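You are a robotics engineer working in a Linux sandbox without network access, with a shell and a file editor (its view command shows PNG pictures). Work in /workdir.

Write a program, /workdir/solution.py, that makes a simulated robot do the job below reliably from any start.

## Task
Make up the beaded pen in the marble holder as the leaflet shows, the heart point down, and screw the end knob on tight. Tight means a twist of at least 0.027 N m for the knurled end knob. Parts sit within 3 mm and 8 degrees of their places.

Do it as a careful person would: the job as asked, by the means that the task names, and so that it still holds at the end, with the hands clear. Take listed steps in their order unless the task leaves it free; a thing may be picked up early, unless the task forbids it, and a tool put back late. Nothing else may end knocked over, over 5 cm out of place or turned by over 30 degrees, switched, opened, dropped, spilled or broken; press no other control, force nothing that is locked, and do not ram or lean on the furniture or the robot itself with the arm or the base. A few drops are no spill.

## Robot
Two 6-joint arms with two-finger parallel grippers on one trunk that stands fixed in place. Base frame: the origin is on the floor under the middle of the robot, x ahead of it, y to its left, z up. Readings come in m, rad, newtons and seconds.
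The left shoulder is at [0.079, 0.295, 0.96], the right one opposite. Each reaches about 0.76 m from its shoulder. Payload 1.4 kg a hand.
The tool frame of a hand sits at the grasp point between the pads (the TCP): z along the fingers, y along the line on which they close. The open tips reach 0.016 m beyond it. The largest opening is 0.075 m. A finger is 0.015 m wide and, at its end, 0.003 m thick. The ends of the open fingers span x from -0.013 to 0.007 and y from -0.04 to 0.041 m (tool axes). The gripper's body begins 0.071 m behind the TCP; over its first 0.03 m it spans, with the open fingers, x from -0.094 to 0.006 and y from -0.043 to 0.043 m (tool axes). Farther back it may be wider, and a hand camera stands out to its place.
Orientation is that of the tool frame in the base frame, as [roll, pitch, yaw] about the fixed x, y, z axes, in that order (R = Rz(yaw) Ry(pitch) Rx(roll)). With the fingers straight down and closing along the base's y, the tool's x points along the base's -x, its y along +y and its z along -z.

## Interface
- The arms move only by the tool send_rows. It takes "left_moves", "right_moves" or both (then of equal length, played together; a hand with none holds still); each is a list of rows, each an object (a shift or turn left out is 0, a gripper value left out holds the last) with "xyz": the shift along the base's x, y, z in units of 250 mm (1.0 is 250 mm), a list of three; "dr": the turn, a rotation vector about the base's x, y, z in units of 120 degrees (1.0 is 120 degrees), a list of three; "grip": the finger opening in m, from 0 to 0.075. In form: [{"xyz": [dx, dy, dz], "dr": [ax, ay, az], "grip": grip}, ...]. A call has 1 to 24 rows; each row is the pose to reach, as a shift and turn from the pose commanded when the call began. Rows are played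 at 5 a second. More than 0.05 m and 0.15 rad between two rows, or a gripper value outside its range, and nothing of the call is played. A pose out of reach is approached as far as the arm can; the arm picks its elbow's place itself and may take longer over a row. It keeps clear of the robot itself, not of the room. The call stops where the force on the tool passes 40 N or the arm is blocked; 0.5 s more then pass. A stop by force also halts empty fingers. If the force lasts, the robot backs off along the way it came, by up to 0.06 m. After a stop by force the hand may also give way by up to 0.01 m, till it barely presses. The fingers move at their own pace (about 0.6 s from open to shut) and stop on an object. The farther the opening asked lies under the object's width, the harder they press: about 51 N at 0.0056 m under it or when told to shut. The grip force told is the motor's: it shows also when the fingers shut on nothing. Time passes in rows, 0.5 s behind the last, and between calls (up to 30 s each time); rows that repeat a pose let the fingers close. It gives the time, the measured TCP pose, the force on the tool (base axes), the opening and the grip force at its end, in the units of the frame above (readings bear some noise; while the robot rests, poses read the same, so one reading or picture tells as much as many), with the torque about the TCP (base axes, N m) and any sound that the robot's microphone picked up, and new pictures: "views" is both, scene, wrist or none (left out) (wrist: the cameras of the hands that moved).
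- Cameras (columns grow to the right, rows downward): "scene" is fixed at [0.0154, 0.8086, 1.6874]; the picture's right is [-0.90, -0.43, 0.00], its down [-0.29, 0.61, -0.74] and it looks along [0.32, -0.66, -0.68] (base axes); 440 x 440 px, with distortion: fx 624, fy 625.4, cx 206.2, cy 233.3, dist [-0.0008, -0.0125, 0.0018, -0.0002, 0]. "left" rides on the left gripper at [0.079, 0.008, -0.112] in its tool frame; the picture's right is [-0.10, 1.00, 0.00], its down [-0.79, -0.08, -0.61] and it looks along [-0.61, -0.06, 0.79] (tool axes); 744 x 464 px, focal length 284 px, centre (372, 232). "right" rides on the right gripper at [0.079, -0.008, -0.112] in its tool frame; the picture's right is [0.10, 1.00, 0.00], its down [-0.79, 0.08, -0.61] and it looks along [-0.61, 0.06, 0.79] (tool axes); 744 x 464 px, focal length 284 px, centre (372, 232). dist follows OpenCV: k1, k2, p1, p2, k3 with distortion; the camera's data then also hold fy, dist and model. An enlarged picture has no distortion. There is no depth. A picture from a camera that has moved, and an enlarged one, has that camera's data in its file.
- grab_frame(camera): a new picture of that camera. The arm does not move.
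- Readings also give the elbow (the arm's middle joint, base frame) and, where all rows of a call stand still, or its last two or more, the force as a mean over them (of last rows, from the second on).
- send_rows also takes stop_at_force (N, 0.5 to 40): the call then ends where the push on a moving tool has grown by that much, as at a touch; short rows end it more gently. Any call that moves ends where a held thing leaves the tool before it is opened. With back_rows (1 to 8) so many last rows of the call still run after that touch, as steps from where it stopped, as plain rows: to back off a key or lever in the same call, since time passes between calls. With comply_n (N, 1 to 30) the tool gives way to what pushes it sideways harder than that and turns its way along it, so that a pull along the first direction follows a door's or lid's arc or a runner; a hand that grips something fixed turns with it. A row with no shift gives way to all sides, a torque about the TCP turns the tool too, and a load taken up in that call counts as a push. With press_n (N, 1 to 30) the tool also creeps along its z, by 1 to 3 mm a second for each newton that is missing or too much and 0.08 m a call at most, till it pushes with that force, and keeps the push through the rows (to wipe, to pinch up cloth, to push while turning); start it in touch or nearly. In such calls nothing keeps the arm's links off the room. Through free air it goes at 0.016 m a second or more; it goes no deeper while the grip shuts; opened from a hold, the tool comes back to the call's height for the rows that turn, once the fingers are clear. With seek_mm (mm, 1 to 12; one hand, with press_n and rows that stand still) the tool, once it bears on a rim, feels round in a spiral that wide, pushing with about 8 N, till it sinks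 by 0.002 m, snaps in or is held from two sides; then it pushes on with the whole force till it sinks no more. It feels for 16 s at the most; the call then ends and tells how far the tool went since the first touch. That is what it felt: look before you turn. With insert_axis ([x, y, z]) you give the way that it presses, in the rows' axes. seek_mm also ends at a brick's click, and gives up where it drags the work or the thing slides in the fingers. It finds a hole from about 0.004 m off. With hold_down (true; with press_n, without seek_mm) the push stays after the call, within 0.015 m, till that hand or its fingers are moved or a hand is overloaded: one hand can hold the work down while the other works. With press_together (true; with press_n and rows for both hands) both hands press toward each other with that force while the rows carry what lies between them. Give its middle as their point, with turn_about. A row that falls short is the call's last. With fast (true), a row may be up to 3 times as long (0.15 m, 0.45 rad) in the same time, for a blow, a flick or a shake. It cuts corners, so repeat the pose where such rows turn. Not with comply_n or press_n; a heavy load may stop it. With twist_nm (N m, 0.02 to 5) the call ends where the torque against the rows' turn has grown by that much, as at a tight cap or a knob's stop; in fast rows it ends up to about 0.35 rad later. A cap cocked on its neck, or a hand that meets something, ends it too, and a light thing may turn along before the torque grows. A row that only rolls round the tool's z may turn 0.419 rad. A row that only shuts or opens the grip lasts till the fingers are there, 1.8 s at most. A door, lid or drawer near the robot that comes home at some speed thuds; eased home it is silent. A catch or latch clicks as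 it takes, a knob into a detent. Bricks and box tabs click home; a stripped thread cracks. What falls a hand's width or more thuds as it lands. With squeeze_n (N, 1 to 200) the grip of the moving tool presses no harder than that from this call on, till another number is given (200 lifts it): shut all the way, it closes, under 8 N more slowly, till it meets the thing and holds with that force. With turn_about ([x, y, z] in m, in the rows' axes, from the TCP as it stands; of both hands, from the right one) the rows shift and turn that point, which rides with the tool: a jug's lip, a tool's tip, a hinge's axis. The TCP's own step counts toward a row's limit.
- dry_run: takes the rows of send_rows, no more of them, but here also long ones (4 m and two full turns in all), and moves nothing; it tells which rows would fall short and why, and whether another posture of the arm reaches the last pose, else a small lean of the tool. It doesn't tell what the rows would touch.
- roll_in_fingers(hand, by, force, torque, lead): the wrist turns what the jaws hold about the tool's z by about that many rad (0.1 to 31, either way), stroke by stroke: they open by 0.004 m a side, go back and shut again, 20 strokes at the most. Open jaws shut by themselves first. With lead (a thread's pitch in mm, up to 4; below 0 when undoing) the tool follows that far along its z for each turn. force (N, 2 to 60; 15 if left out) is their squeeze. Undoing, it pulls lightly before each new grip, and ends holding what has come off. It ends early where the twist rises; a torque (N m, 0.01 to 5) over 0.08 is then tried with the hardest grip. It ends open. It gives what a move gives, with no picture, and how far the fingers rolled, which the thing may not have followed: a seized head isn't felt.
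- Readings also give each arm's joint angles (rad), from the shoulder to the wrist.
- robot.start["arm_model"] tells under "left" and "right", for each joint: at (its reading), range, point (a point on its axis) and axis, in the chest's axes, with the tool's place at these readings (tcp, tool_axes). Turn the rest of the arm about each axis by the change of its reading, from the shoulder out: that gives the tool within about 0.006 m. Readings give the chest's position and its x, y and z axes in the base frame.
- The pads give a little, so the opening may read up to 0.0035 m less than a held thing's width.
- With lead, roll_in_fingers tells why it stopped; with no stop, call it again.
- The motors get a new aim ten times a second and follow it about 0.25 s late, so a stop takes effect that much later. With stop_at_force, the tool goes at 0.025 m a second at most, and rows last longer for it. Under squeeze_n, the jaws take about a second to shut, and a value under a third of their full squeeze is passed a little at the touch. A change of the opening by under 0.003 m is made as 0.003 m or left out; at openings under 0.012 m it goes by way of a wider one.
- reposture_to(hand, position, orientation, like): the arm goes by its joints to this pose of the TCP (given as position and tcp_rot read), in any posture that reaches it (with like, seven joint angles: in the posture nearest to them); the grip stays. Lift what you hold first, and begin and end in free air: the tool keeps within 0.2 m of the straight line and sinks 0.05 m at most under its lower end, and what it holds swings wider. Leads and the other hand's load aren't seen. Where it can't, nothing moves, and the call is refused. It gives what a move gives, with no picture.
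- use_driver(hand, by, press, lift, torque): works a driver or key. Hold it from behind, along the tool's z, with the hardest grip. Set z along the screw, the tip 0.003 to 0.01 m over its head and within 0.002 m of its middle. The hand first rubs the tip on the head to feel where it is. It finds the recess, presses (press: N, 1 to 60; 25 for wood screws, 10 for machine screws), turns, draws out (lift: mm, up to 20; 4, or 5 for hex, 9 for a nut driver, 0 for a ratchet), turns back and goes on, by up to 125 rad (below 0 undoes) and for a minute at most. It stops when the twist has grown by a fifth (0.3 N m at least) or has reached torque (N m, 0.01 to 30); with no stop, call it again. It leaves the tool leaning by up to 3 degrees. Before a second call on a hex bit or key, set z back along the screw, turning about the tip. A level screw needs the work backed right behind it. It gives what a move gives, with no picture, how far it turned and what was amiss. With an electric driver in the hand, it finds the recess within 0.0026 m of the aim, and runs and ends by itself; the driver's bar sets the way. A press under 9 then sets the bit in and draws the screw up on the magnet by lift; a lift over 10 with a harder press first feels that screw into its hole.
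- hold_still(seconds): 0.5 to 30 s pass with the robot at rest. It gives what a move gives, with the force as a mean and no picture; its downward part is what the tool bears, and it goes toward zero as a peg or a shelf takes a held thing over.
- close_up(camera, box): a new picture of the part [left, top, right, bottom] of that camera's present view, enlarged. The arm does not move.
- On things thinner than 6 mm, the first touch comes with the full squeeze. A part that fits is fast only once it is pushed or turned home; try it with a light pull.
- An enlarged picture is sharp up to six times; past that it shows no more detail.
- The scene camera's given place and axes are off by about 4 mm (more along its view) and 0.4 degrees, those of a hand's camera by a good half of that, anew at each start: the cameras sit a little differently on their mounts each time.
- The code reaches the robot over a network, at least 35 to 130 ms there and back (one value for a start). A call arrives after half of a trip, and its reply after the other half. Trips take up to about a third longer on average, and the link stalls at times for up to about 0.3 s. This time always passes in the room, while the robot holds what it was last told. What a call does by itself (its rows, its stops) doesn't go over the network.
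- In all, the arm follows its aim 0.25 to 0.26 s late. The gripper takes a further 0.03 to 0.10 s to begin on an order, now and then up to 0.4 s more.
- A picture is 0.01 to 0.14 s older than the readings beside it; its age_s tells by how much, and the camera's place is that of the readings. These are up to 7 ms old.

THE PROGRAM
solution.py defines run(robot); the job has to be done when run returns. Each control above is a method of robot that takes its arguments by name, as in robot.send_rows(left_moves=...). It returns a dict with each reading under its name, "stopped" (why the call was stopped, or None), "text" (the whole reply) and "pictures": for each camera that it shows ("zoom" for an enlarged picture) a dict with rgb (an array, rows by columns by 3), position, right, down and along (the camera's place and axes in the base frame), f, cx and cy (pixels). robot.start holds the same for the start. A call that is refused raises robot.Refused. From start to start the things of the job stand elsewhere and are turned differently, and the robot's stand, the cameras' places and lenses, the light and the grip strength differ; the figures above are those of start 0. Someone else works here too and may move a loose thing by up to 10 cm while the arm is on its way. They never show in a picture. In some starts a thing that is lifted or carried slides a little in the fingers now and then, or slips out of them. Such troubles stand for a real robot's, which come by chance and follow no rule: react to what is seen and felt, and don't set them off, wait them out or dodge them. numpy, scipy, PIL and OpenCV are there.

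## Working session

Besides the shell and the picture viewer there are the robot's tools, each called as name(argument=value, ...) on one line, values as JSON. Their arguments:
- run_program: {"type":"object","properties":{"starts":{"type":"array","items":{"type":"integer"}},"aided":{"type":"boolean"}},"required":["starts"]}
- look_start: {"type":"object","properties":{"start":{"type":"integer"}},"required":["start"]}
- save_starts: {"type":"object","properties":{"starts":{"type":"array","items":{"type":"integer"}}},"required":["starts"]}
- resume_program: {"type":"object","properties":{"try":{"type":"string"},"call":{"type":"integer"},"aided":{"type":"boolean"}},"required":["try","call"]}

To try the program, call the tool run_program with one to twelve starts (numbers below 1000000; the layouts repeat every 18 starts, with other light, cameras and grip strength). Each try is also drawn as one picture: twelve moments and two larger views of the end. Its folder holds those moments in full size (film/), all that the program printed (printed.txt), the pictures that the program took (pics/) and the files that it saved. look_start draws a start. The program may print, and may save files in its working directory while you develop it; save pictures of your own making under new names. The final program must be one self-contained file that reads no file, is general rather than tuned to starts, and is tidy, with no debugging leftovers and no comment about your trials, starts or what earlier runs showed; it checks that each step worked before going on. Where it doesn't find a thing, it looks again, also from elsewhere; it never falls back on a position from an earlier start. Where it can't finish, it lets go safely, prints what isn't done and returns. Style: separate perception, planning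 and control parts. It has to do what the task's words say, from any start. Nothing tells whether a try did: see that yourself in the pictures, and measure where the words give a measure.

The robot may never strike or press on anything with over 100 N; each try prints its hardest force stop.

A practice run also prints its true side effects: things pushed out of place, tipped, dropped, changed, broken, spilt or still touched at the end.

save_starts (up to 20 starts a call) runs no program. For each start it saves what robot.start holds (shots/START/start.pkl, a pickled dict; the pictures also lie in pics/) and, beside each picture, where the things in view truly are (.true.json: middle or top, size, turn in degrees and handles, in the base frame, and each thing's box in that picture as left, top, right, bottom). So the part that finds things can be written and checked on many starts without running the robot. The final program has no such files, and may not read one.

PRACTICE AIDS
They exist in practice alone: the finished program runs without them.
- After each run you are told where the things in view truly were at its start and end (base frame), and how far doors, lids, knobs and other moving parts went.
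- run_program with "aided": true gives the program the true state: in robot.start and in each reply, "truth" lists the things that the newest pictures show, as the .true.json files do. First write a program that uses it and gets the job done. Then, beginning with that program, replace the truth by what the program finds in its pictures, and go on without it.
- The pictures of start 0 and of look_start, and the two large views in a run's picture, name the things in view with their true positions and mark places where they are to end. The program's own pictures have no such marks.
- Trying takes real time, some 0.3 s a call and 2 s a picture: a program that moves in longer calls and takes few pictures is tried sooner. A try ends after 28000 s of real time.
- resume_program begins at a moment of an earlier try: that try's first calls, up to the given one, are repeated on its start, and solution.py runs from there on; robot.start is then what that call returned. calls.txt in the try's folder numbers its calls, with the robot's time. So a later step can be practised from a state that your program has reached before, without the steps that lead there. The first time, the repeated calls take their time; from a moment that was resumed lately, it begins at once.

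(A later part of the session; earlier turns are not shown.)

```bash
cd /workdir && cat src/32_survey.py src/35_locate.py
```

```text
# =============================================================================
# Perception: what stands where on the table
# =============================================================================

CELL = 0.002
GRID = np.stack(np.meshgrid(np.arange(0.16, 0.80, CELL), np.arange(-0.46, 0.56, CELL), indexing="ij"), -1)
TABLE_HEIGHTS = np.arange(0.70, 0.785, 0.007)


def uncovered(view, solids=()):
    """Mask of the picture without what the hands and the given point sets cover."""
    mask = np.ones(view.size[::-1], np.uint8)
    hands = [p + piece @ R.T for p, R, opening in view.hands for piece in hand_pieces(opening)]
    for points in hands + list(solids):
        points = points[view.depth(points) > 0.005]
        if len(points) > 2:
            corners = np.round(view.project(points)).clip(-4000, 4000).astype(np.int32)
            cv2.fillConvexPoly(mask, cv2.convexHull(corners), 0)
    return cv2.erode(mask, np.ones((7, 7))).astype(np.float32)


def overhead(view, image, z):
    """An image of the view, laid out on the grid as if all it shows lay at height z."""
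    to_world = np.column_stack([[0, CELL, 0], [CELL, 0, 0], np.r_[GRID[0, 0], z] - view.place])
    lens = np.array([[view.f, 0, view.centre[0] - 0.5], [0, view.f, view.centre[1] - 0.5], [0, 0, 1]])
    return cv2.warpPerspective(image, lens @ view.axes.T @ to_world, GRID.shape[1::-1],
                               flags=cv2.INTER_LINEAR | cv2.WARP_INVERSE_MAP)


class Mosaic:
    """Many views laid over each other on a level plane: only what lies at its height comes out sharp."""

    def __init__(self, views, solids=()):
        self.views = views
        self.masks = [uncovered(view, solids) * (view.ray(np.dstack(np.indices(view.size[::-1])[::-1]))[..., 2] < -0.1)
                      for view in views]

    def layers(self, images, z):
        for view, image, mask in zip(self.views, images, self.masks):
            yield overhead(view, image, z), overhead(view, mask, z)

    def mean(self, images, z):
        total, count = 0.0, 0.5
        for values, weights in self.layers(images, z):
            total, count = total + values * weights, count + weights
        return total / count

    def median(self, images, z):
        """Not a number where fewer than two views see the place."""
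        stack = np.sort([np.where(weights > 0.9, values, np.inf) for values, weights in self.layers(images, z)], 0)
        count = np.isfinite(stack).sum(0)
        return np.where(count > 1, np.take_along_axis(stack, np.maximum(count - 1, 0)[None] // 2, 0)[0], np.nan)

    def colour(self, name, z):
        return self.mean([likeness(view, name) for view in self.views], z)


def blur(image, metres):
    return cv2.GaussianBlur(image, None, metres / CELL)


def peaks(responses, heights, least, apart=0.012):
    """Places where a stack of grid images has its local maxima, strongest first, as (strength, point)."""
    responses = np.array(responses)
    best = responses.max(0)
    cells = np.argwhere((best == ndimage.maximum_filter(best, int(2 * apart / CELL))) & (best > least))
    found = [(float(best[i, j]), np.r_[GRID[i, j], heights[responses[:, i, j].argmax()]]) for i, j in cells]
    return sorted(found, key=lambda peak: -peak[0])


def balance_white(mosaic):
    """Take the table, which fills most of what lies under the hands, as grey."""
    for model in {view.model for view in mosaic.views}:
        samples = []
        for view, mask in zip(mosaic.views, mosaic.masks):
            if view.model is model:
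                rows, columns = np.nonzero(mask[::8, ::8])
                places = view.at_height(8 * np.column_stack([columns, rows]), TABLE_HEIGHTS.mean())
                central = (np.abs(places[:, 0] - 0.47) < 0.11) & (np.abs(places[:, 1] - 0.05) < 0.25)
                samples.append(chroma(cv2.blur(view.rgb, (5, 5))[::8, ::8][rows, columns][central]))
        samples = np.vstack(samples)
        model.white = np.median(samples, 0)
        for radius in (0.12, 0.06, 0.04):
            model.white = np.median(samples[norm(samples - model.white) < radius], 0)
    for view in mosaic.views:
        view.update()


def find_blobs(mosaic, colour, heights, least=0.07):
    """Bead-sized spots of a colour."""
    layers = [mosaic.colour(colour, z) for z in heights]
    return peaks([blur(layer, 0.004) - blur(layer, 0.011) for layer in layers], heights, least)


def find_sockets(mosaic, heights):
    """Small dark spots in the middle of an even, pale disc."""
    images = [np.log(view.rgb.mean(2, dtype=np.float32) + 10) for view in mosaic.views]
    images = [image - np.median(image) for image in images]
    radii = CELL * norm(np.dstack(np.indices((31, 31))) - 15.0)
    ring = ((radii > 0.011) & (radii < 0.030)).astype(np.float32)
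    ring /= ring.sum()
    responses = []
    for z in heights:
        layer = mosaic.mean(images, z)
        around = cv2.filter2D(layer, -1, ring)
        uneven = np.sqrt(np.maximum(cv2.filter2D(layer ** 2, -1, ring) - around ** 2, 0))
        responses.append(around - blur(layer, 0.002) - 2 * uneven + 0.5 * np.minimum(around, 0))
    return peaks(responses, heights, 0.05, apart=0.04)


def find_pink_bars(mosaic, heights):
    """Places and headings of pink bars as long as the barrel's body, most likely first."""
    angles = np.radians(np.arange(0, 180, 10))
    offsets = CELL * (np.dstack(np.indices((51, 51))) - 25.0)
    best, turned = [], []
    for z in heights:
        layer, responses = mosaic.colour("pink", z), []
        for angle in angles:
            along, across = (np.abs(offsets @ level(a)[:2]) for a in (angle, angle + np.pi / 2))
            bar = (along < 0.035) & (across < 0.005)
            around = (along < 0.048) & (across < 0.016) & ~((along < 0.036) & (across < 0.008))
            responses.append(cv2.filter2D(layer, -1, (bar / bar.sum() - 1.5 * around / around.sum()).astype(np.float32)))
        best.append(np.max(responses, 0))
        turned.append(angles[np.argmax(responses, 0)])
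    found = []
    for strength, point in peaks(best, heights, 0.12, apart=0.04):
        cell = np.round((point[:2] - GRID[0, 0]) / CELL).astype(int)
        found.append((strength, point, turned[np.argmin(np.abs(heights - point[2]))][tuple(cell)]))
    return found


def find_leaflets(cloud):
    """The leaning planes on which most of the high features lie."""
    points = cloud[(cloud[:, 2] > TABLE_HEIGHTS[-1]) & (norm(cloud[:, :2]) < 1.1)]
    random, walls = np.random.default_rng(0), []
    while len(points) >= 25 and len(walls) < 3:
        a, b, c = points[random.integers(len(points), size=(3, 1500))]
        normals = unit(np.cross(b - a, c - a))
        normals *= -np.sign(np.sum(normals[:, :2] * a[:, :2], 1, keepdims=True))
        near = np.abs(points @ normals.T - np.sum(normals * a, 1)) < 0.003
        votes = near.sum(0) * (normals[:, 2] > 0.15) * (normals[:, 2] < 0.6)
        if votes.max() < 25:
            break
        inliers = points[near[:, votes.argmax()]]
        middle = inliers.mean(0)
        normal = np.linalg.svd(inliers - middle, full_matrices=False)[2][2]
        normal *= np.sign(normal[2])
        along = unit(np.cross(normal, UP))
        low, high = np.percentile((inliers - middle) @ along, [1, 99])
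        if high - low > 0.08 and np.ptp(inliers[:, 2]) > 0.05:
            walls.append(Wall(middle + (low + high) / 2 * along, normal, (high - low) / 2 + 0.05))
        points = points[np.abs((points - middle) @ normal) > 0.012]
    return walls


def patches(mask, least_area):
    """A mask for each connected patch of a mask."""
    labels, count = ndimage.label(mask)
    sizes = np.bincount(labels.ravel())[1:] * CELL ** 2
    return [labels == k + 1 for k in range(count) if sizes[k] > least_area]


def footprint(points):
    """The smallest rectangle round level points: middle, heading of its long side, and size."""
    middle, size, angle = cv2.minAreaRect((points[:, :2] * 1000).astype(np.float32))
    return np.array(middle) / 1000, np.radians(angle + 90 * (size[1] > size[0])), np.sort(size)[::-1] / 1000


def without_specks(mask, metres):
    cells = int(metres / CELL) | 1
    return cv2.morphologyEx(mask.astype(np.uint8), cv2.MORPH_OPEN,
                            cv2.getStructuringElement(cv2.MORPH_ELLIPSE, (cells, cells))) > 0


def map_table(mosaic, table, walls):
    """Mask of the bare table on the grid, and blocks for the wooden and the tall things on it."""
    tints = np.array([chroma(cv2.blur(view.rgb, (3, 3))) - view.model.white for view in mosaic.views], np.float32)
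    brightness = [view.rgb.max(2).astype(np.float32) for view in mosaic.views]

    def tint_at(z):
        """The two chroma layers, and where they are seen and show the table's grey."""
        layers = [mosaic.median(np.ascontiguousarray(tints[..., k]), z) for k in (0, 1)]
        smooth = [blur(np.nan_to_num(layer), 0.002) for layer in layers]
        return *smooth, np.isfinite(layers[0]), (np.hypot(*smooth) < 0.055) & (mosaic.median(brightness, z) < 235)

    warm, yellow, seen, grey = tint_at(table + 0.005)
    cells = np.dstack([GRID, np.full(GRID.shape[:2], table)])
    before_walls = np.all([seen] + [wall.gap(cells) > 0 for wall in walls], 0)
    bare = without_specks(before_walls & grey, 0.010)
    labels, _ = ndimage.label(bare)
    bare = labels == np.bincount(labels[bare]).argmax()
    on_table = np.zeros(bare.shape, np.uint8)
    cv2.fillConvexPoly(on_table, cv2.convexHull(np.argwhere(bare)[:, ::-1].astype(np.int32)), 1)
    on_table = (cv2.erode(on_table, np.ones((5, 5))) > 0) & before_walls
    wood = on_table & (yellow > 0.2) & (warm > 0.1)
    blocks = []
    for patch in patches(without_specks(wood, 0.006), 0.0006):
        blocks += wooden_blocks(mosaic.views, GRID[patch], table)
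    pale = on_table & ~bare & ~ndimage.binary_dilation(wood, iterations=3)
    pale &= ~without_specks(tint_at(table + 0.022)[3], 0.010)       # less the table that its height hides
    for patch in patches(without_specks(pale, 0.040), 0.003):
        rim = ndimage.binary_dilation(patch, iterations=10) & ~ndimage.binary_dilation(patch, iterations=5)
        if np.mean(on_table[rim] | ~before_walls[rim]) < 0.75:      # floor that shows beyond the table's edge
            continue
        middle, yaw, size = footprint(GRID[patch])
        corners = box_points(*size, 0, 0)[:4] @ spin(yaw).T
        blocks.append(Block(middle + corners[:, :2], 0.004, table + DISPENSER_HEIGHT))
    return bare, blocks


def wooden_blocks(views, points, table):
    """The bead board with its pegs if the patch has that shape, else a block as high as the pen rest."""
    middle, yaw, size = footprint(points)
    if size[1] > 0.08:
        fit = fit_outline((("wood", BOARD),), views[::2], np.r_[middle, table], spin(yaw),
                          spread_about(np.eye(3), [0.01, 0.01, 0.002], [0.002, 0.002, 0.05]), slack=0.002)
        if fit.support > 0.4:
            slab, pegs = (fit.p + shape @ fit.R.T for shape in (BOARD[4:], BOARD_PEGS))
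            return [Block(slab, 0.0, slab[:, 2].mean())] + [Block(peg, 0.0025, peg[2]) for peg in pegs]
    corners = box_points(*size, 0, 0)[:4] @ spin(yaw).T
    return [Block(middle + corners[:, :2], 0.0, table + REST_HEIGHT)]


def clear_of(walls, found, by):
    return [item for item in found if all(wall.gap(item[1]) > by for wall in walls)]


def guess_table_height(mosaic, walls):
    """From where the coloured beads come out sharp; some may lie on the board."""
    feet = []
    for kind in (PURPLE, GREEN, HEART):
        blobs = clear_of(walls, find_blobs(mosaic, kind.colour, TABLE_HEIGHTS + kind.height / 2), 0.0)
        feet += [point[2] - kind.height / 2 for _, point in blobs[:1]]
    return float(np.median(feet)) if feet else float(TABLE_HEIGHTS.mean())


def find_holder(mosaic, table, walls, with_pen):
    """The socket's mouth, found by the pink barrel that stands in it or else as a dark spot; and whether the pen is in."""
    if with_pen:
        posts = clear_of(walls, find_blobs(mosaic, "pink", table + HOLDER_HEIGHT + np.array([0.015, 0.03]), 0.25), 0.03)
        if posts:
            return np.r_[posts[0][1][:2], table + HOLDER_HEIGHT], True
    sockets = clear_of(walls, find_sockets(mosaic, table + HOLDER_HEIGHT + np.arange(-0.012, 0.009, 0.004)), 0.035)
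    if not sockets:
        raise Setback("the marble holder is not to be seen")
    return sockets[0][1], False


def sight_parts(mosaic, scene):
    """Where the loose parts seem to lie, the likeliest of each colour first."""
    heights = scene.table + np.arange(0.002, 0.024, 0.005)
    tall = [block for block in scene.blocks if block.top > scene.table + HOLDER_HEIGHT]

    def on_table(found):
        return [item for item in clear_of(scene.walls, found, 0.0) if norm((item[1] - scene.holder)[:2]) > HOLDER_RADIUS]

    parts = []
    if not scene.pen:
        bars = on_table(find_pink_bars(mosaic, heights[1::3]))
        bars.sort(key=lambda bar: 0.4 * any(block.aside(bar[1]) < 0.01 for block in tall) - bar[0])
        parts += [Part(BARREL, point, spin(yaw) @ rot(ON_SIDE)) for _, point, yaw in bars[:2]]
    for kind, most in ((PURPLE, 2), (GREEN, 2), (HEART, 2), (KNOB, 6)):
        blobs = on_table(find_blobs(mosaic, kind.colour, heights, 0.12))[:most]
        parts += [Part(kind, point) for strength, point in blobs if strength > 0.45 * blobs[0][0]]
    return parts


def read_scene(views, walls, table=None, with_pen=False):
    """What the survey pictures show. The table's height is worked out unless it is given."""
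    mosaic = Mosaic(views)
    if table is None:
        balance_white(mosaic)
    holder, with_pen = find_holder(mosaic, table or guess_table_height(mosaic, walls), walls, with_pen)
    scene = Scene(table or holder[2] - HOLDER_HEIGHT, walls, holder=holder)
    solids = [holder + HOLDER]
    if with_pen:
        scene.pen = Part(BARREL, holder + (ROD_TOP - SOCKET_DEPTH) * UP)
        solids.append(holder + turned_solid([(16, 0), (16, 140)]))
    mosaic = Mosaic(views, solids)
    scene.bare, scene.blocks = map_table(mosaic, scene.table, walls)
    scene.parts = sight_parts(mosaic, scene)
    return scene
# =============================================================================
# Perception: exact poses from enlarged pictures
# =============================================================================

FOUND = 0.45        # share of its outline that has to show for a part to count as seen


def shade(view, point, metres):
    """The picture's brightness on a log scale, smoothed over that much at the point's distance."""
    grey = np.log(view.rgb.mean(2, dtype=np.float32) + 10)
    return cv2.GaussianBlur(grey, None, max(metres * view.f / view.depth(point), 0.5))


def find_bore(views, centre):
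    """The direction of a round bead's bore, from the dark mouths that show and those that fail to."""
    k = np.arange(2500) + 0.5
    axes = level(k * 2.399963) * np.sqrt(1 - (k / len(k)) ** 2)[:, None] + (k / len(k))[:, None] * UP
    first = unit(np.cross(axes, [0.6, 0.8, 0.0]))
    angles = np.arange(10)[:, None] * np.pi / 5
    around = np.cos(angles) * first[:, None] + np.sin(angles) * np.cross(axes, first)[:, None]
    scores = np.zeros(len(axes))
    for view in views:
        toward, image = unit(view.place - centre), shade(view, centre, 0.0003)
        facing = axes @ toward
        ends = (axes * np.sign(facing)[:, None])[:, None]
        mouth = view.sample(image, view.project(centre + 0.006 * ends + 0.0011 * around)).mean(1)
        rim = view.sample(image, view.project(centre + 0.007 * ends + 0.0033 * around))
        contrast = np.clip(np.percentile(rim, 25, axis=1) - mouth, 0, 1.2)
        scores += np.clip((np.abs(facing) - 0.2) / 0.35, 0, 1) * (contrast - 0.15)
    weights = np.maximum(scores - scores.max() + 0.1, 0) * (np.abs(axes @ axes[scores.argmax()]) > 0.97)
    axis = np.linalg.eigh((axes.T * weights) @ axes)[1][:, -1]
    return axis * np.sign(axis[2] + 1e-9)


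def lying_along(axis):
    """A part's frame with its bore along the axis and its y level."""
    return spin(heading(axis)) @ rot([0, angle_between(axis, UP), 0])


def resting_guesses(sighting):
    """Each part that has the sighted colour, in each way in which it may lie."""
    if sighting.kind is BARREL:
        turned = [spin(end + nudge) @ sighting.R for end in (0, np.pi) for nudge in (-0.09, 0, 0.09)]
        return [(Part(BARREL, sighting.p + 0.029 * R[:, 2], R), 0.05) for R in turned]
    return [(Part(kind, sighting.p, spin(np.radians(yaw)) @ rot(turn)), 0.2 if period else 0.001)
            for kind in (PURPLE, GREEN, HEART, SPACER, KNOB) if kind.colour == sighting.kind.colour
            for turn, period in kind.rests for yaw in range(0, period or 1, 30)]


def identify(views, sighting):
    """The part that enlarged pictures from different sides show at a sighted place, or None."""
    best, best_score = None, FOUND
    for guess, yaw_spread in resting_guesses(sighting):
        prior = spread_about(np.eye(3), 0.006, [0.015, 0.015, yaw_spread])
        fit = fit_outline(guess.kind.pieces, views, guess.p, guess.R, prior, reach=0.010, slack=0.0005)
        score = fit.support + 0.03 * (guess.axis[2] > 0.99)
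        if score > best_score and min(fit.supports) > 0.6 * FOUND:
            best, best_score = (guess, fit), score
    if best is None:
        return None
    guess, fit = best
    R = spin(heading((fit.R @ guess.R.T)[:, 0])) @ guess.R
    if guess.kind.is_ball:
        axis = find_bore([view.shifted(shift) for view, shift in zip(views, fit.shifts)], fit.p)
        R = np.eye(3) if axis[2] > np.cos(np.radians(25)) else lying_along(axis)
    return Part(guess.kind, fit.p, R, True)


def relocate(views, part):
    """A resting part's pose as the last picture shows it, with the earlier ones for depth; None if it is gone."""
    turning = not part.kind.is_ball and (part.axis[2] < 0.99 or part.kind is HEART)
    prior = spread_about(np.eye(3), 0.004, [0.002, 0.002, 0.05 if turning else 0.002])
    slack = [0.0007 if view.model is views[-1].model else 0.002 for view in views[:-1]] + [0.0001]
    fit = fit_outline(part.kind.pieces, views, part.p, part.R, prior, slack=slack)
    return replace(part, p=fit.p, R=fit.R) if fit.supports[-1] > FOUND else None


def socket_in(view, guess):
    """The ray to the socket's mouth and the heading of one of its flats, or None if it does not show."""
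    def shifts_within(reach, step):
        steps = np.arange(-reach, reach + 1e-6, step) * view.f / view.depth(guess)
        return np.stack(np.meshgrid(steps, steps), -1).reshape(-1, 1, 2)

    def values(points, shifts):
        return view.sample(image, view.project(guess + points.reshape(-1, 3)) + shifts)

    image, shifts = shade(view, guess, 0.0002), shifts_within(0.012, 0.0005)
    disc, ring = turned_solid([(1.5, -1.5), (3.5, -1.5)], 12), turned_solid([(9, 0), (11, 0)], 12)
    darkness = np.median(values(ring, shifts), 1) - values(disc, shifts).mean(1)
    if darkness.max() < 0.45:
        return None
    shifts, image = shifts[darkness.argmax()] + shifts_within(0.002, 0.0002), np.exp(image / 2)
    yaws, scores = np.radians(np.arange(0, 60, 2)), []
    for yaw in yaws:
        out, along = (level(yaw + start + np.arange(6) * np.pi / 3)[:, None] for start in (0, np.pi / 2))
        edges = np.array([apothem * (out + np.linspace(-0.45, 0.45, 6)[:, None] * along) + z * UP
                          for apothem, z in ((0.00525, -0.00155), (0.0068, 0.0))])
        steps = values(edges + 0.0003 * out, shifts) - values(edges - 0.0003 * out, shifts)
        scores.append(np.sqrt(np.abs(steps.reshape(len(shifts), 12, -1).mean(2))).sum(1))
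    k, j = np.unravel_index(np.argmax(scores), (len(yaws), len(shifts)))
    return view.ray(view.project(guess) + shifts[j, 0]), yaws[k]


def locate_socket(views, guess):
    """The socket's mouth and the heading of one of its flats, or None."""
    seen = [socket_in(view, guess) for view in views]
    if any(item is None for item in seen):
        return None
    rays, yaws = map(np.array, zip(*seen))
    return nearest_point(np.array([view.place for view in views]), rays), np.angle(np.exp(6j * yaws).sum()) / 6


def locate_load(views, load):
    """The held part, from the holding hand's picture and then the watching one's, and the pictures made to agree."""
    own, kind = views[0], load.kind
    part, pieces = load.part(own.tcp, own.tool), kind.pieces
    if kind.soft:
        squash = np.eye(3) - max(0.0, 1 - own.opening / load.width) * np.outer(load.turn[1], load.turn[1])
        pieces = tuple((colour, points @ squash) for colour, points in pieces)
    prior = spread_about(own.tool, [0.002, 0.0007, 0.002], 0.002 if kind.is_ball else [0.015, 0.04, 0.015])
    fit = fit_outline(pieces, views, part.p, part.R, prior, reach=0.007, slack=[0.0002, 0.004][:len(views)])
    if fit.supports[0] < 0.7 * FOUND:
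        raise Setback(f"the {kind.name} does not show between the fingers")
    return replace(part, p=fit.p, R=fit.R), [view.shifted(shift) for view, shift in zip(views, fit.shifts)]


def locate_pen(views, pen, count, before=None, slack=0.00005):
    """The standing pen with so many beads on, and the pictures made to agree. before is a part that hides some of it."""
    pieces = pen_pieces(count) + (((None, (before.points - pen.p) @ pen.R),) if before else ())
    prior = spread_about(np.eye(3), 0.004, [0.025, 0.025, 0.002])
    fit = fit_outline(pieces, views, pen.p, pen.R, prior, reach=0.008, slack=slack)
    if min(fit.supports) < 0.6 * FOUND:
        raise Setback("the pen is not where it stood")
    return replace(pen, p=fit.p, R=fit.R), [view.shifted(shift) for view, shift in zip(views, fit.shifts)]


def height_on_pen(views, pen, kind, expected):
    """How high in the barrel's frame a part of this kind sits on the rod, if it is near that height; else None."""
    prior = spread_about(pen.R, [0.0007, 0.0007, 0.004], [0.02, 0.02, 0.2 if kind is HEART else 0.002])
    fits = [fit_outline(kind.pieces, views, pen.at(expected), pen.R @ spin(np.radians(yaw)), prior, 0.005, 0.0003)
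            for yaw in range(0, kind.rests[0][1] or 1, 30)]
    fit = max(fits, key=lambda fit: fit.support)
    offset = (fit.p - pen.p) @ pen.R
    return offset[2] if fit.support > FOUND and norm(offset[:2]) < 0.002 else None
```

```bash
cd /workdir && cat src/40_plan.py src/45_grasp.py
```

```text
# =============================================================================
# Planning: free space, routes and places to look from
# =============================================================================

FULL_OPENING = 0.075
TRAVEL_GAP, ARM_GAP = 0.025, 0.035      # kept from all things when travelling, and on top of that from the other arm
SURROUNDINGS = [Block(box_points(0.28, 1.4, 0, 0)[:4], 0.0, 0.90),          # the robot's own stand
                Wall(np.array([0, 0.62, 0]), np.array([0, -1.0, 0])), Wall(np.array([0, -0.62, 0]), np.array([0, 1.0, 0]))]

# Poses of the left hand from which the table is mapped: x, y, z, and yaw, tilt and lean in degrees.
SURVEY_POSES = ((0.28, 0.36, 1.02, 10, 5, 0), (0.39, 0.34, 0.95, -45, 25, 0), (0.38, 0.24, 1.02, 35, 25, -15),
                (0.28, 0.18, 0.94, -10, 22, 20), (0.39, 0.12, 0.93, 30, 20, 0), (0.37, 0.06, 1.02, -60, 5, -10),
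                (0.30, 0.00, 0.96, 0, 5, 0), (0.38, -0.05, 0.98, -30, 30, 15))


def ground(height):
    return Block(np.zeros(2), 10.0, height)


@functools.cache
def hand_spheres(millimetres):
    """Rows of x, y, z and radius that fill the fingers and their rail, finely at the tips."""
    spheres = []
    for piece, (spacing, radius) in zip(hand_pieces(millimetres / 1000),
                                        2 * [(0.004, 0.0), (0.011, 0.003), (0.025, 0.006)] + [(0.032, 0.008)]):
        corners = piece.reshape(2, 2, 2, 3)
        blends = [np.linspace([1, 0], [0, 1], 1 + int(np.ceil(norm(np.diff(corners, axis=k)).max() / spacing)))
                  for k in range(3)]
        centres = np.einsum("ai,bj,ck,ijkx->abcx", *blends, corners).reshape(-1, 3)
        spheres.append(np.column_stack([centres, np.full(len(centres), radius)]))
    return np.vstack(spheres)


@dataclass(eq=False)
class OtherArm:
    """The other arm as an obstacle."""

    centres: np.ndarray
    radii: np.ndarray

    def gap(self, points, radii=0.0):
        reach = self.radii[:, None] + np.max(radii) + ARM_GAP + FAR
        near = np.all((points > (self.centres - reach).min(0)) & (points < (self.centres + reach).max(0)), -1)
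        gaps = np.full(points.shape[:-1], np.inf)
        gaps[near] = (cdist(points[near], self.centres) - self.radii).min(1) - ARM_GAP
        return np.minimum(gaps - radii, FAR)


class Planner:
    """Finds postures and routes for one arm. A hand is described by its opening and its load, if any."""

    def __init__(self, model):
        self.model = model
        self.base = model.chain.points[0]
        self.mirror = np.sign(self.base[1])
        self.parked = model.joints_for(np.array([0.24, 0.40 * self.mirror, 1.0]), tool_rotation(0, 0))[0]

    def survey_postures(self, lowest):
        for x, y, z, *angles in SURVEY_POSES:
            yaw, tilt, lean = np.radians(angles) * [self.mirror, 1, self.mirror]
            R = tool_rotation(yaw, tilt) @ rot([lean, 0, 0])
            yield self.model.joints_for(np.array([x, y * self.mirror, max(z, lowest)]), R)[0]

    def postures(self, p, R, seed=None):
        """Joints for tool poses, and a cost that grows as they get awkward and is infinite where they fail."""
        q, reached = self.model.joints_for(p, R, seed)
        limits = self.model.chain.limits
        room = np.minimum(q - limits[:, 0], limits[:, 1] - q).min(-1)
        strain = np.max([0 * room, (0.28 - room) / 0.22, (0.95 - q[..., 2]) / 0.5, (q[..., 2] - 2.3) / 0.55,
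                         (np.abs(q[..., 4] - np.pi / 2) - 0.8) / 0.55], 0)
        return q, np.where(reached & (strain < 1), strain ** 2, np.inf)

    def spheres(self, joints, opening, load=None, coarse=False):
        """Centres and radii of spheres that cover the arm and its load."""
        p, R, points, _ = self.model.forward(np.asarray(joints))
        hand = ([(-0.044, 0, -0.07, 0.07), (-0.012, 0, -0.015, 0.025 + opening / 2)] if coarse
                else hand_spheres(round(1000 * opening)))
        camera = self.model.mount_place + [0.008, 0, -0.008]
        local = [hand, [(-0.044, 0, z, 0.035) for z in (-0.105, -0.135, -0.165, -0.195)],
                 [(*camera, 0.022)], [(x, 0, camera[2], 0.012) for x in (0.005, 0.025, 0.045, 0.062)]]
        if load:
            reach, radius = (ROD_TOP - 0.003, 0.006) if load.kind is BARREL else (0, norm(load.kind.points).max())
            local.append([(*(load.offset + z * load.turn[:, 2]), radius) for z in np.arange(-reach, reach + 1e-3, 0.019)])
        local = np.vstack(local)
        links = [(1, 2, share, 0.05) for share in ((0, 0.25, 0.5, 0.75) if coarse else (0.75,))]
        links += [(2, 3, share, 0.05) for share in (0, 0.2, 0.4, 0.6, 0.8)] + [(3, 4, share, 0.042) for share in (0, 1)]
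        centres = np.stack([(1 - share) * points[..., a, :] + share * points[..., b, :] for a, b, share, _ in links], -2)
        return (np.concatenate([p[..., None, :] + local[:, :3] @ np.swapaxes(R, -1, -2), centres], -2),
                np.r_[local[:, 3], [link[3] for link in links]])

    def as_obstacle(self, joints, opening=FULL_OPENING, load=None):
        """This arm in one or more postures, for the other arm to keep clear of."""
        centres, radii = self.spheres(joints, opening, load, coarse=True)
        return OtherArm(centres.reshape(-1, 3), np.broadcast_to(radii, centres.shape[:-1]).ravel())

    def gap(self, joints, obstacles, opening, load=None):
        """For each posture, how far the arm stays from the obstacles."""
        centres, radii = self.spheres(joints, opening, load)
        return np.min([thing.gap(centres, radii).min(-1) for thing in obstacles], 0).clip(None, FAR)

    def stations(self):
        """A stock of easy postures over the table, with their camera's place and axes."""
        x, y, z, yaw, tilt = np.random.default_rng(0).uniform([0.18, -0.45, 0.82, -1.3, -0.1],
                                                              [0.62, 0.50, 1.08, 1.3, 1.2], (12000, 5)).T
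        p = np.column_stack([x, y, z])
        R = tool_rotation(heading(p - self.base) + yaw, tilt)
        q, cost = self.postures(p, R)
        return (q[cost < 0.4], *self.model.camera(p[cost < 0.4], R[cost < 0.4]))

    def route(self, start, goal, obstacles, opening, load=None):
        """Postures between which the joints can run straight from start to goal, or None."""
        ends = np.array([start, goal])
        end_places, end_turns = self.model.pose(ends)
        end_gaps = self.gap(ends, obstacles, opening, load)

        def clear(joints):
            from_ends = norm(self.model.pose(joints)[0][:, None] - end_places)
            needed = (end_gaps - 0.003 + 0.2 * from_ends).min(1).clip(None, TRAVEL_GAP)
            return self.gap(joints, obstacles, opening, load) >= needed

        def passable(a, b):
            return clear(np.linspace(a, b, 3 + int(np.abs(b - a).max() / 0.03))).all()

        if passable(start, goal):
            return [goal]
        vias = [self.parked]
        for q, p, R in zip(ends, end_places, end_turns):
            up, back = combinations_of([0.04, 0.09, 0.16], [0.0, 0.05, 0.12])
            lifted, cost = self.postures(p + up[:, None] * UP + back[:, None] * level(heading(self.base - p)),
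                                         np.broadcast_to(R, (len(up), 3, 3)), q)
            vias += list(lifted[np.isfinite(cost)])
        stock = self.stations[0]
        vias = np.vstack([vias, stock[np.argsort(cdist(stock, ends).sum(1))[:800:16]]])
        nodes = np.vstack([ends, vias[clear(vias)]])
        places = self.model.pose(nodes)[0]
        lengths, checked = cdist(places, places) + 0.1 * cdist(nodes, nodes) + 0.08, {}
        while len(checked) < 250:
            total, before = dijkstra(lengths, indices=1, return_predecessors=True)
            if np.isinf(total[0]):
                break
            way = [0]
            while way[-1] != 1:
                way.append(before[way[-1]])
            for a, b in zip(way, way[1:]):
                if (a, b) not in checked:
                    checked[a, b] = passable(nodes[a], nodes[b])
                if not checked[a, b]:
                    lengths[a, b] = lengths[b, a] = np.inf
                    break
            else:
                return list(nodes[way[1:]])
        return None

    def outlooks(self, target, screens):
        """Stations whose camera sees the target past the fingers and the screens, and its offset from the target."""
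        joints, places, axes = self.stations
        right, down, depth = np.einsum("ni,nij->jn", target - places, axes)
        framed = (depth > 0.13) & (np.abs(right) < 0.8 * depth) & (np.abs(down + 0.45 * depth) < 0.17 * depth)
        joints, offsets = joints[framed], places[framed] - target
        line = target + np.linspace(0.1, 0.9, 33)[:, None, None] * offsets
        free = np.min([thing.gap(line).min(0) for thing in screens], 0) > 0.005
        return joints[free], offsets[free]

    def viewpoints(self, target, now, earlier, obstacles, screens, opening, load=None):
        """Postures for a close look at the target, best first, well off the earlier cameras' lines of sight."""
        joints, offsets = self.outlooks(target, screens)
        steepness = angle_between(offsets, UP) - np.radians(50 if earlier else 25)
        cost = 6 * np.abs(norm(offsets) - 0.2) + np.abs(steepness) + 0.12 * norm(joints - now)
        for place in earlier:
            cost += 3 * np.maximum(np.radians(50) - angle_between(offsets, place - target), 0)
        order = np.argsort(cost)[:40]
        order = order[self.gap(joints[order], obstacles, opening, load) > TRAVEL_GAP]
        return list(zip(cost[order], joints[order]))

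    def watchpoints(self, target, part, worker_view, now, obstacles, screens):
        """Postures from which a part in the other hand and the target below it show best across that hand's view."""
        joints, offsets = self.outlooks(target, screens)
        across = np.abs(np.sin(heading(offsets) - heading(worker_view.place - target)))
        steep = np.maximum(np.radians(55) - angle_between(offsets, UP), 0)
        merit = across / np.maximum(norm(offsets), 0.25) * np.exp(-steep - 0.05 * norm(joints - now))
        order = np.argsort(-merit)[:150]
        order = order[self.gap(joints[order], obstacles, FULL_OPENING) > TRAVEL_GAP][:30]
        below = target + turned_solid([(4, 0), (4, -30)], 6)
        for k in order:
            view = View(self.model, joints[k], FULL_OPENING, None, worker_view.hands[0])
            sideways = unit((view.project(part.p + 0.001 * np.cross(offsets[k], UP)) - view.project(part.p)))
            facing = np.concatenate([[0.0]] + [normals @ sideways for *_, normals in
                                               outline(view, part.kind.pieces, part.p, part.R)])
            sides = np.sqrt([np.sum(facing.clip(0) ** 2), np.sum(facing.clip(None, 0) ** 2), 0.3 * len(facing)])
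            merit[k] *= sides.sum() * np.mean(~hidden(view, below, hand_solids(view))) ** 2
        return [joints[k] for k in sorted(order, key=lambda k: -merit[k]) if merit[k] > 0]
# =============================================================================
# Planning: grasps, and where a held part goes
# =============================================================================

STANDOFF = 0.04         # the last stretch before a grasp or a release is straight down
HOVER = 0.010           # between a part and the pen or the holder while it is lined up
INSERTION = 0.026       # of the barrel into the socket before it is let go
PAD_DEPTHS = np.array([0.010, 0.0115, 0.0127, 0.0138, 0.0147, 0.0154])
FLIP = rot([np.pi, 0, 0])


@dataclass(eq=False)
class Grasp:
    planner: Planner
    load: Load
    flip: np.ndarray        # from the part's frame as it was found to its frame as it is held
    opening: float
    cost: float

    def tool_pose(self, part):
        return self.load.tool_pose(part.p, part.R @ self.flip)


def fingertips(opening):
    return np.array([(x, side * (opening / 2 + 0.003), 0.017) for x in (-0.005, 0.007) for side in (1, -1)])


def pad_point(R, height, opening):
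    """Where to take a point at that height over a surface, as deep between the pads as the tips allow; or None."""
    lean = np.clip(-R[2, 0] / np.sin(np.radians(25)), -1, 1)
    for depth in PAD_DEPTHS:
        pad = np.array([0.001 + 0.45 * lean * (depth - 0.007), 0, depth])
        if height + ((fingertips(opening) - pad) @ R[2]).min() > 0.0008:
            return pad
    return None


def holds_for_pen(part):
    """Ways to hold a part with the jaws across its bore, as (flip, tool rotation, point, width, drawback)."""
    kind = part.kind
    grips, tilts, flips = combinations_of(kind.grips, kind.tilts, [np.eye(3), FLIP][:1 + kind.reversible])
    R = part.R @ flips @ tool_rotation(np.radians(grips[:, 0]), np.radians(tilts))
    drawbacks = grips[:, 3] + 0.6 * R[:, 2, 1] ** 2 + ((tilts - (68 if kind is BARREL else 25)) / 50) ** 2
    return zip(flips, R, part.p + grips[:, 2:3] * part.axis, grips[:, 1], drawbacks)


def loose_holds(part):
    """Ways to hold a part with level jaws, good enough to move it elsewhere on the table."""
    upright = part.axis[2] > 0.9
    steps = np.arange(0, 360, 15 if part.kind.is_ball or upright and part.kind is not HEART else 90)
    for yaw, tilt in zip(*combinations_of(np.radians(steps), np.radians([-15, 0, 15, 30, 40, 47]))):
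        R = tool_rotation(heading(part.R[:, 1]) + yaw, tilt)
        width, endwise = np.ptp(part.points @ R[:, 1]), not part.kind.is_ball and abs(R[:, 1] @ part.axis) > 0.5
        if width > 0.04:
            continue
        for aside in (0, -0.003, 0.003) if endwise else (0,):
            point = part.at(0 if endwise else part.kind.grips[0][2]) + aside * np.cross(R[:, 1], UP)
            yield np.eye(3), R, point, width, 0.3 * endwise + 100 * abs(aside)


def candidate_grasps(planner, part, holds, floor):
    """Each hold whose fingertips stay above the floor, with roomy and with snug jaws, cheapest first."""
    grasps = []
    for flip, R, point, width, drawback in holds:
        if R[2, 2] > -0.55 or abs(R[2, 1]) > 0.55:
            continue
        swerve = abs(wrap(np.arctan2(-R[0, 1], R[1, 1]) - heading(point - planner.base)))
        for spare, snugness in ((0.012, 0.0), (0.006, 0.25)):
            pad = pad_point(R, point[2] - floor, width + spare)
            if pad is not None and swerve < 2.3:
                load = Load(part.kind, pad + (part.p - point) @ R, R.T @ part.R @ flip, width, R)
                cost = drawback + snugness + 30 * (pad[2] - PAD_DEPTHS[0]) + 0.15 * swerve
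                grasps.append(Grasp(planner, load, flip, round(width + spare, 3), cost))
    return sorted(grasps, key=lambda grasp: grasp.cost)


def find_grasps(planner, scene, part, holds, other_arm, onward_cost=lambda load: 0.0, worst=np.inf):
    """The cheapest holds that the arm can take without touching anything else, best first."""
    support = scene.support(part)
    if support and part.kind is BARREL:
        floor, sunk = part.foot - REST_BED, 0.0
    else:       # the map is taken to be out by as much as the part's foot is off its support
        floor, sunk = part.foot, (support.top if support else scene.table) - part.foot
    around = scene.obstacles(without=(part, support)) + SURROUNDINGS + [other_arm]
    lifts = (sunk + np.array([0, 0.3, 1]) * STANDOFF)[:, None, None] * UP
    waiting, found = candidate_grasps(planner, part, holds, floor), []
    while waiting and waiting[0].cost < min([worst] + [grasp.cost for grasp in found]):
        batch, waiting = waiting[:48], waiting[48:]
        p, R = map(np.array, zip(*(grasp.tool_pose(part) for grasp in batch)))
        joints, strain = planner.postures(p + lifts, R)
        for opening in {grasp.opening for grasp in batch}:
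            chosen = np.flatnonzero(np.isfinite(strain.max(0)) & [grasp.opening == opening for grasp in batch])
            if len(chosen):
                gaps = planner.gap(joints[:, chosen], around, opening).min(0)
                clear = (gaps > 0.001) & (planner.gap(joints[0, chosen], [ground(floor + sunk)], opening) > 0)
                for k, gap in zip(chosen[clear], gaps[clear]):
                    cost = batch[k].cost + strain[:, k].max() + 1.5 * max(1 - gap / 0.009, 0) ** 2
                    if cost < worst and np.isfinite(onward_cost(batch[k].load)):
                        found.append(replace(batch[k], cost=cost + onward_cost(batch[k].load)))
    return sorted(found, key=lambda grasp: grasp.cost)


def target_of(scene, kind, count):
    """Where a part goes on: the point that its lower end has to pass, and how far past that it is carried."""
    if kind is BARREL:
        return scene.holder, INSERTION
    return scene.pen.at(ROD_TOP), 0.002 if kind is KNOB else ROD_TOP - stack_top(count) - 0.003


def plan_delivery(planner, scene, load, count, other_arm):
    """The cost and the part's rotation of the best way to bring a load to the pen or the holder."""
    kind = load.kind
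    target, travel = target_of(scene, kind, count)
    turns = spin(scene.socket_yaw + np.arange(6) * np.pi / 3 if kind is BARREL else np.radians(np.arange(0, 360, 10)))
    heights = kind.height / 2 + np.array([HOVER + 0.02, 0, -travel])
    p, R = load.tool_pose(target + heights[:, None, None] * UP, turns)
    joints, strain = planner.postures(p, R)
    costs = strain.max(0) + 0.3 * np.abs(wrap(heading(np.cross(R[:, :, 1], UP)) - heading(target - planner.base)))
    chosen = np.flatnonzero(np.isfinite(costs))
    if len(chosen):
        around = scene.obstacles(without=(scene.pen,)) + SURROUNDINGS + [ground(scene.table), other_arm]
        gap = planner.gap(joints[:, chosen], around, load.width + 0.012).min(0)
        costs[chosen] += np.where(gap > 0.004, np.maximum(1 - gap / 0.02, 0) ** 2, np.inf)
    if kind is KNOB:
        costs += 0.5 * np.isinf(np.roll(costs, 4))      # room for a first clockwise turn
    return costs.min(), turns[costs.argmin()]


def free_spots(scene):
    """Places on the bare table, among the known things and well clear of each."""
    known = [np.atleast_2d(block.corners)[:, :2] for block in scene.blocks if block.top < scene.table + HOLDER_HEIGHT]
    known += [point[:2] for point in [scene.holder] + scene.soundings + [p.p for p in scene.parts if p.identified]]
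    hull = cv2.convexHull(np.vstack(known).astype(np.float32))[:, 0]
    room = ndimage.distance_transform_edt(scene.bare)[::10, ::10] * CELL
    spots = GRID[::10, ::10][room > 0.025]
    spots = np.column_stack([spots, np.full(len(spots), scene.table + 0.002)])
    apart = np.min([thing.gap(spots) for thing in scene.obstacles()], 0)
    return spots[(apart > 0.03) & (Block(hull.astype(float), 0.015, 0.0).aside(spots) < 0)]


def plan_put_downs(planner, scene, load, other_arm):
    """Ways to set a load down on the table as it lay, or a round bead in any steady way: (cost, tool pose, part)."""
    spots, turns = free_spots(scene), spin(np.radians(np.arange(0, 360, 30))) @ load.picked_with
    if load.kind.is_ball:
        turns = np.vstack([turns, tool_rotation(*combinations_of(np.radians(np.arange(-150, 181, 30)),
                                                                 np.radians([-25, -10, 10, 30, 45])))])
        slope = np.abs(turns[:, 2] @ load.turn[:, 2])
        turns = turns[(slope > np.cos(np.radians(14))) | (slope < np.cos(np.radians(60)))]
    if not len(spots) or not len(turns):
        return []
    spots, R = combinations_of(spots[np.argsort(norm(spots[:, :2] - [0.42, 0.05]))[:60:2]], turns)
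    lowest = np.vstack([load.offset + load.kind.points @ load.turn.T, fingertips(load.width + 0.008)])
    p = spots - apply(R, load.offset)
    p[:, 2] = scene.table - (R[:, 2] @ lowest.T).min(1)
    joints, strain = planner.postures(np.array([p + 0.002 * UP, p + STANDOFF * UP]), R)
    chosen = np.flatnonzero(np.isfinite(strain.max(0)))
    if not len(chosen):
        return []
    gap = planner.gap(joints[:, chosen], scene.obstacles() + SURROUNDINGS + [other_arm], load.width + 0.012, load).min(0)
    under = planner.gap(joints[0, chosen], [ground(scene.table)], load.width + 0.008)
    ways = []
    for k in chosen[(gap > 0.008) & (under > 0)]:
        part = load.part(p[k], R[k])
        if load.kind.is_ball:
            part.R = np.eye(3) if abs(part.axis[2]) > 0.9 else lying_along(part.axis * np.sign(part.axis[2] + 1e-9))
        cost = strain[:, k].max() + 3 * norm(spots[k, :2] - [0.42, 0.05]) + 0.5 * load.kind.is_ball * (part.axis[2] < 0.9)
        ways.append((cost, (p[k] + (scene.table_at(p[k]) - scene.table) * UP, R[k]), part))
    return sorted(ways, key=lambda way: way[0])


class FetchPlan:
    """Works out which arm takes a part and how, and whether the part must first be moved to a better place."""

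    DETOUR = 1.2        # the cost of setting a part down and taking it again

    def __init__(self, planners, scene, count):
        self.scene, self.count, self.deliveries = scene, count, {}
        self.arms = [(one, other.as_obstacle(other.parked)) for one, other in (planners, planners[::-1])]

    def delivery_cost(self, planner, other_arm, load):
        key = (planner, *np.round(load.turn[:, 2], 2), round(load.width, 4))
        if key not in self.deliveries:
            self.deliveries[key] = plan_delivery(planner, self.scene, load, self.count, other_arm)[0]
        return self.deliveries[key]

    def direct(self, scene, part):
        """The cost and the grasp of the best way straight to the pen."""
        best = (np.inf, None)
        for planner, other_arm in sorted(self.arms, key=lambda arm: norm(arm[0].base - part.p)):
            onward = functools.partial(self.delivery_cost, planner, other_arm)
            for grasp in find_grasps(planner, scene, part, holds_for_pen(part), other_arm, onward, best[0])[:1]:
                best = min(best, (grasp.cost, grasp), key=lambda way: way[0])
        return best

    def detours(self, part):
        """Some ways by way of a free spot, as (cost, grasp, tool pose at the spot)."""
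        emptied = replace(self.scene, parts=[other for other in self.scene.parts if other is not part])
        for planner, other_arm in self.arms:
            grasps = find_grasps(planner, self.scene, part, loose_holds(part), other_arm)
            for grasp in grasps[:12:3] if part.kind.is_ball else grasps[:1]:
                tried = set()
                for cost, pose, moved in plan_put_downs(planner, emptied, grasp.load, other_arm):
                    way = (*np.round(1.6 * moved.axis), *np.round(moved.p[:2] / 0.12))
                    if way not in tried and len(tried) < (4 if part.kind.is_ball else 14):
                        tried.add(way)
                        yield self.DETOUR + 0.5 * (grasp.cost + cost) + self.direct(emptied, moved)[0], grasp, pose

    def best(self, part, may_detour):
        """The grasp, and the tool pose at which to set the part down if it cannot go straight to the pen."""
        cost, grasp = self.direct(self.scene, part)
        ways = [(cost, grasp, None)]
        if cost > self.DETOUR + 0.8 and (may_detour or grasp is None):
            ways += self.detours(part)
        cost, grasp, pose = min(ways, key=lambda way: way[0])
        if np.isinf(cost):
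            raise Setback(f"there is no way to take the {part.kind.name}")
        return grasp, pose


def plan_strokes(planner, scene, knob, other_arm):
    """The best sweep for turning the knob: its cost, the hand's tilt, its yaws in clockwise order and its pad point."""
    around = scene.obstacles(without=(scene.pen,)) + SURROUNDINGS + [ground(scene.table), other_arm]
    yaws = heading(knob.p - planner.base) + np.radians(np.arange(110, -111, -10))
    best = (np.inf, None, None, None)
    for tilt in np.radians([10, 20, 30, 40, 50, 60]):
        R = tool_rotation(yaws, tilt)
        pad = pad_point(R[0], 0.0065, 0.014)
        joints, strain = planner.postures(knob.at(KNOB.grips[0][2]) - R @ pad, R)
        strain[planner.gap(joints, around, 0.024) < 0.015] = np.inf
        for steps in range(3, 11):
            for first in range(len(yaws) - steps):
                cost = strain[first:first + steps + 1].max() + 6 / steps + 0.5 * tilt + 0.01 * abs(first + steps / 2 - 11)
                if cost < best[0]:
                    best = (cost, tilt, yaws[first:first + steps + 1], pad)
    return best
```

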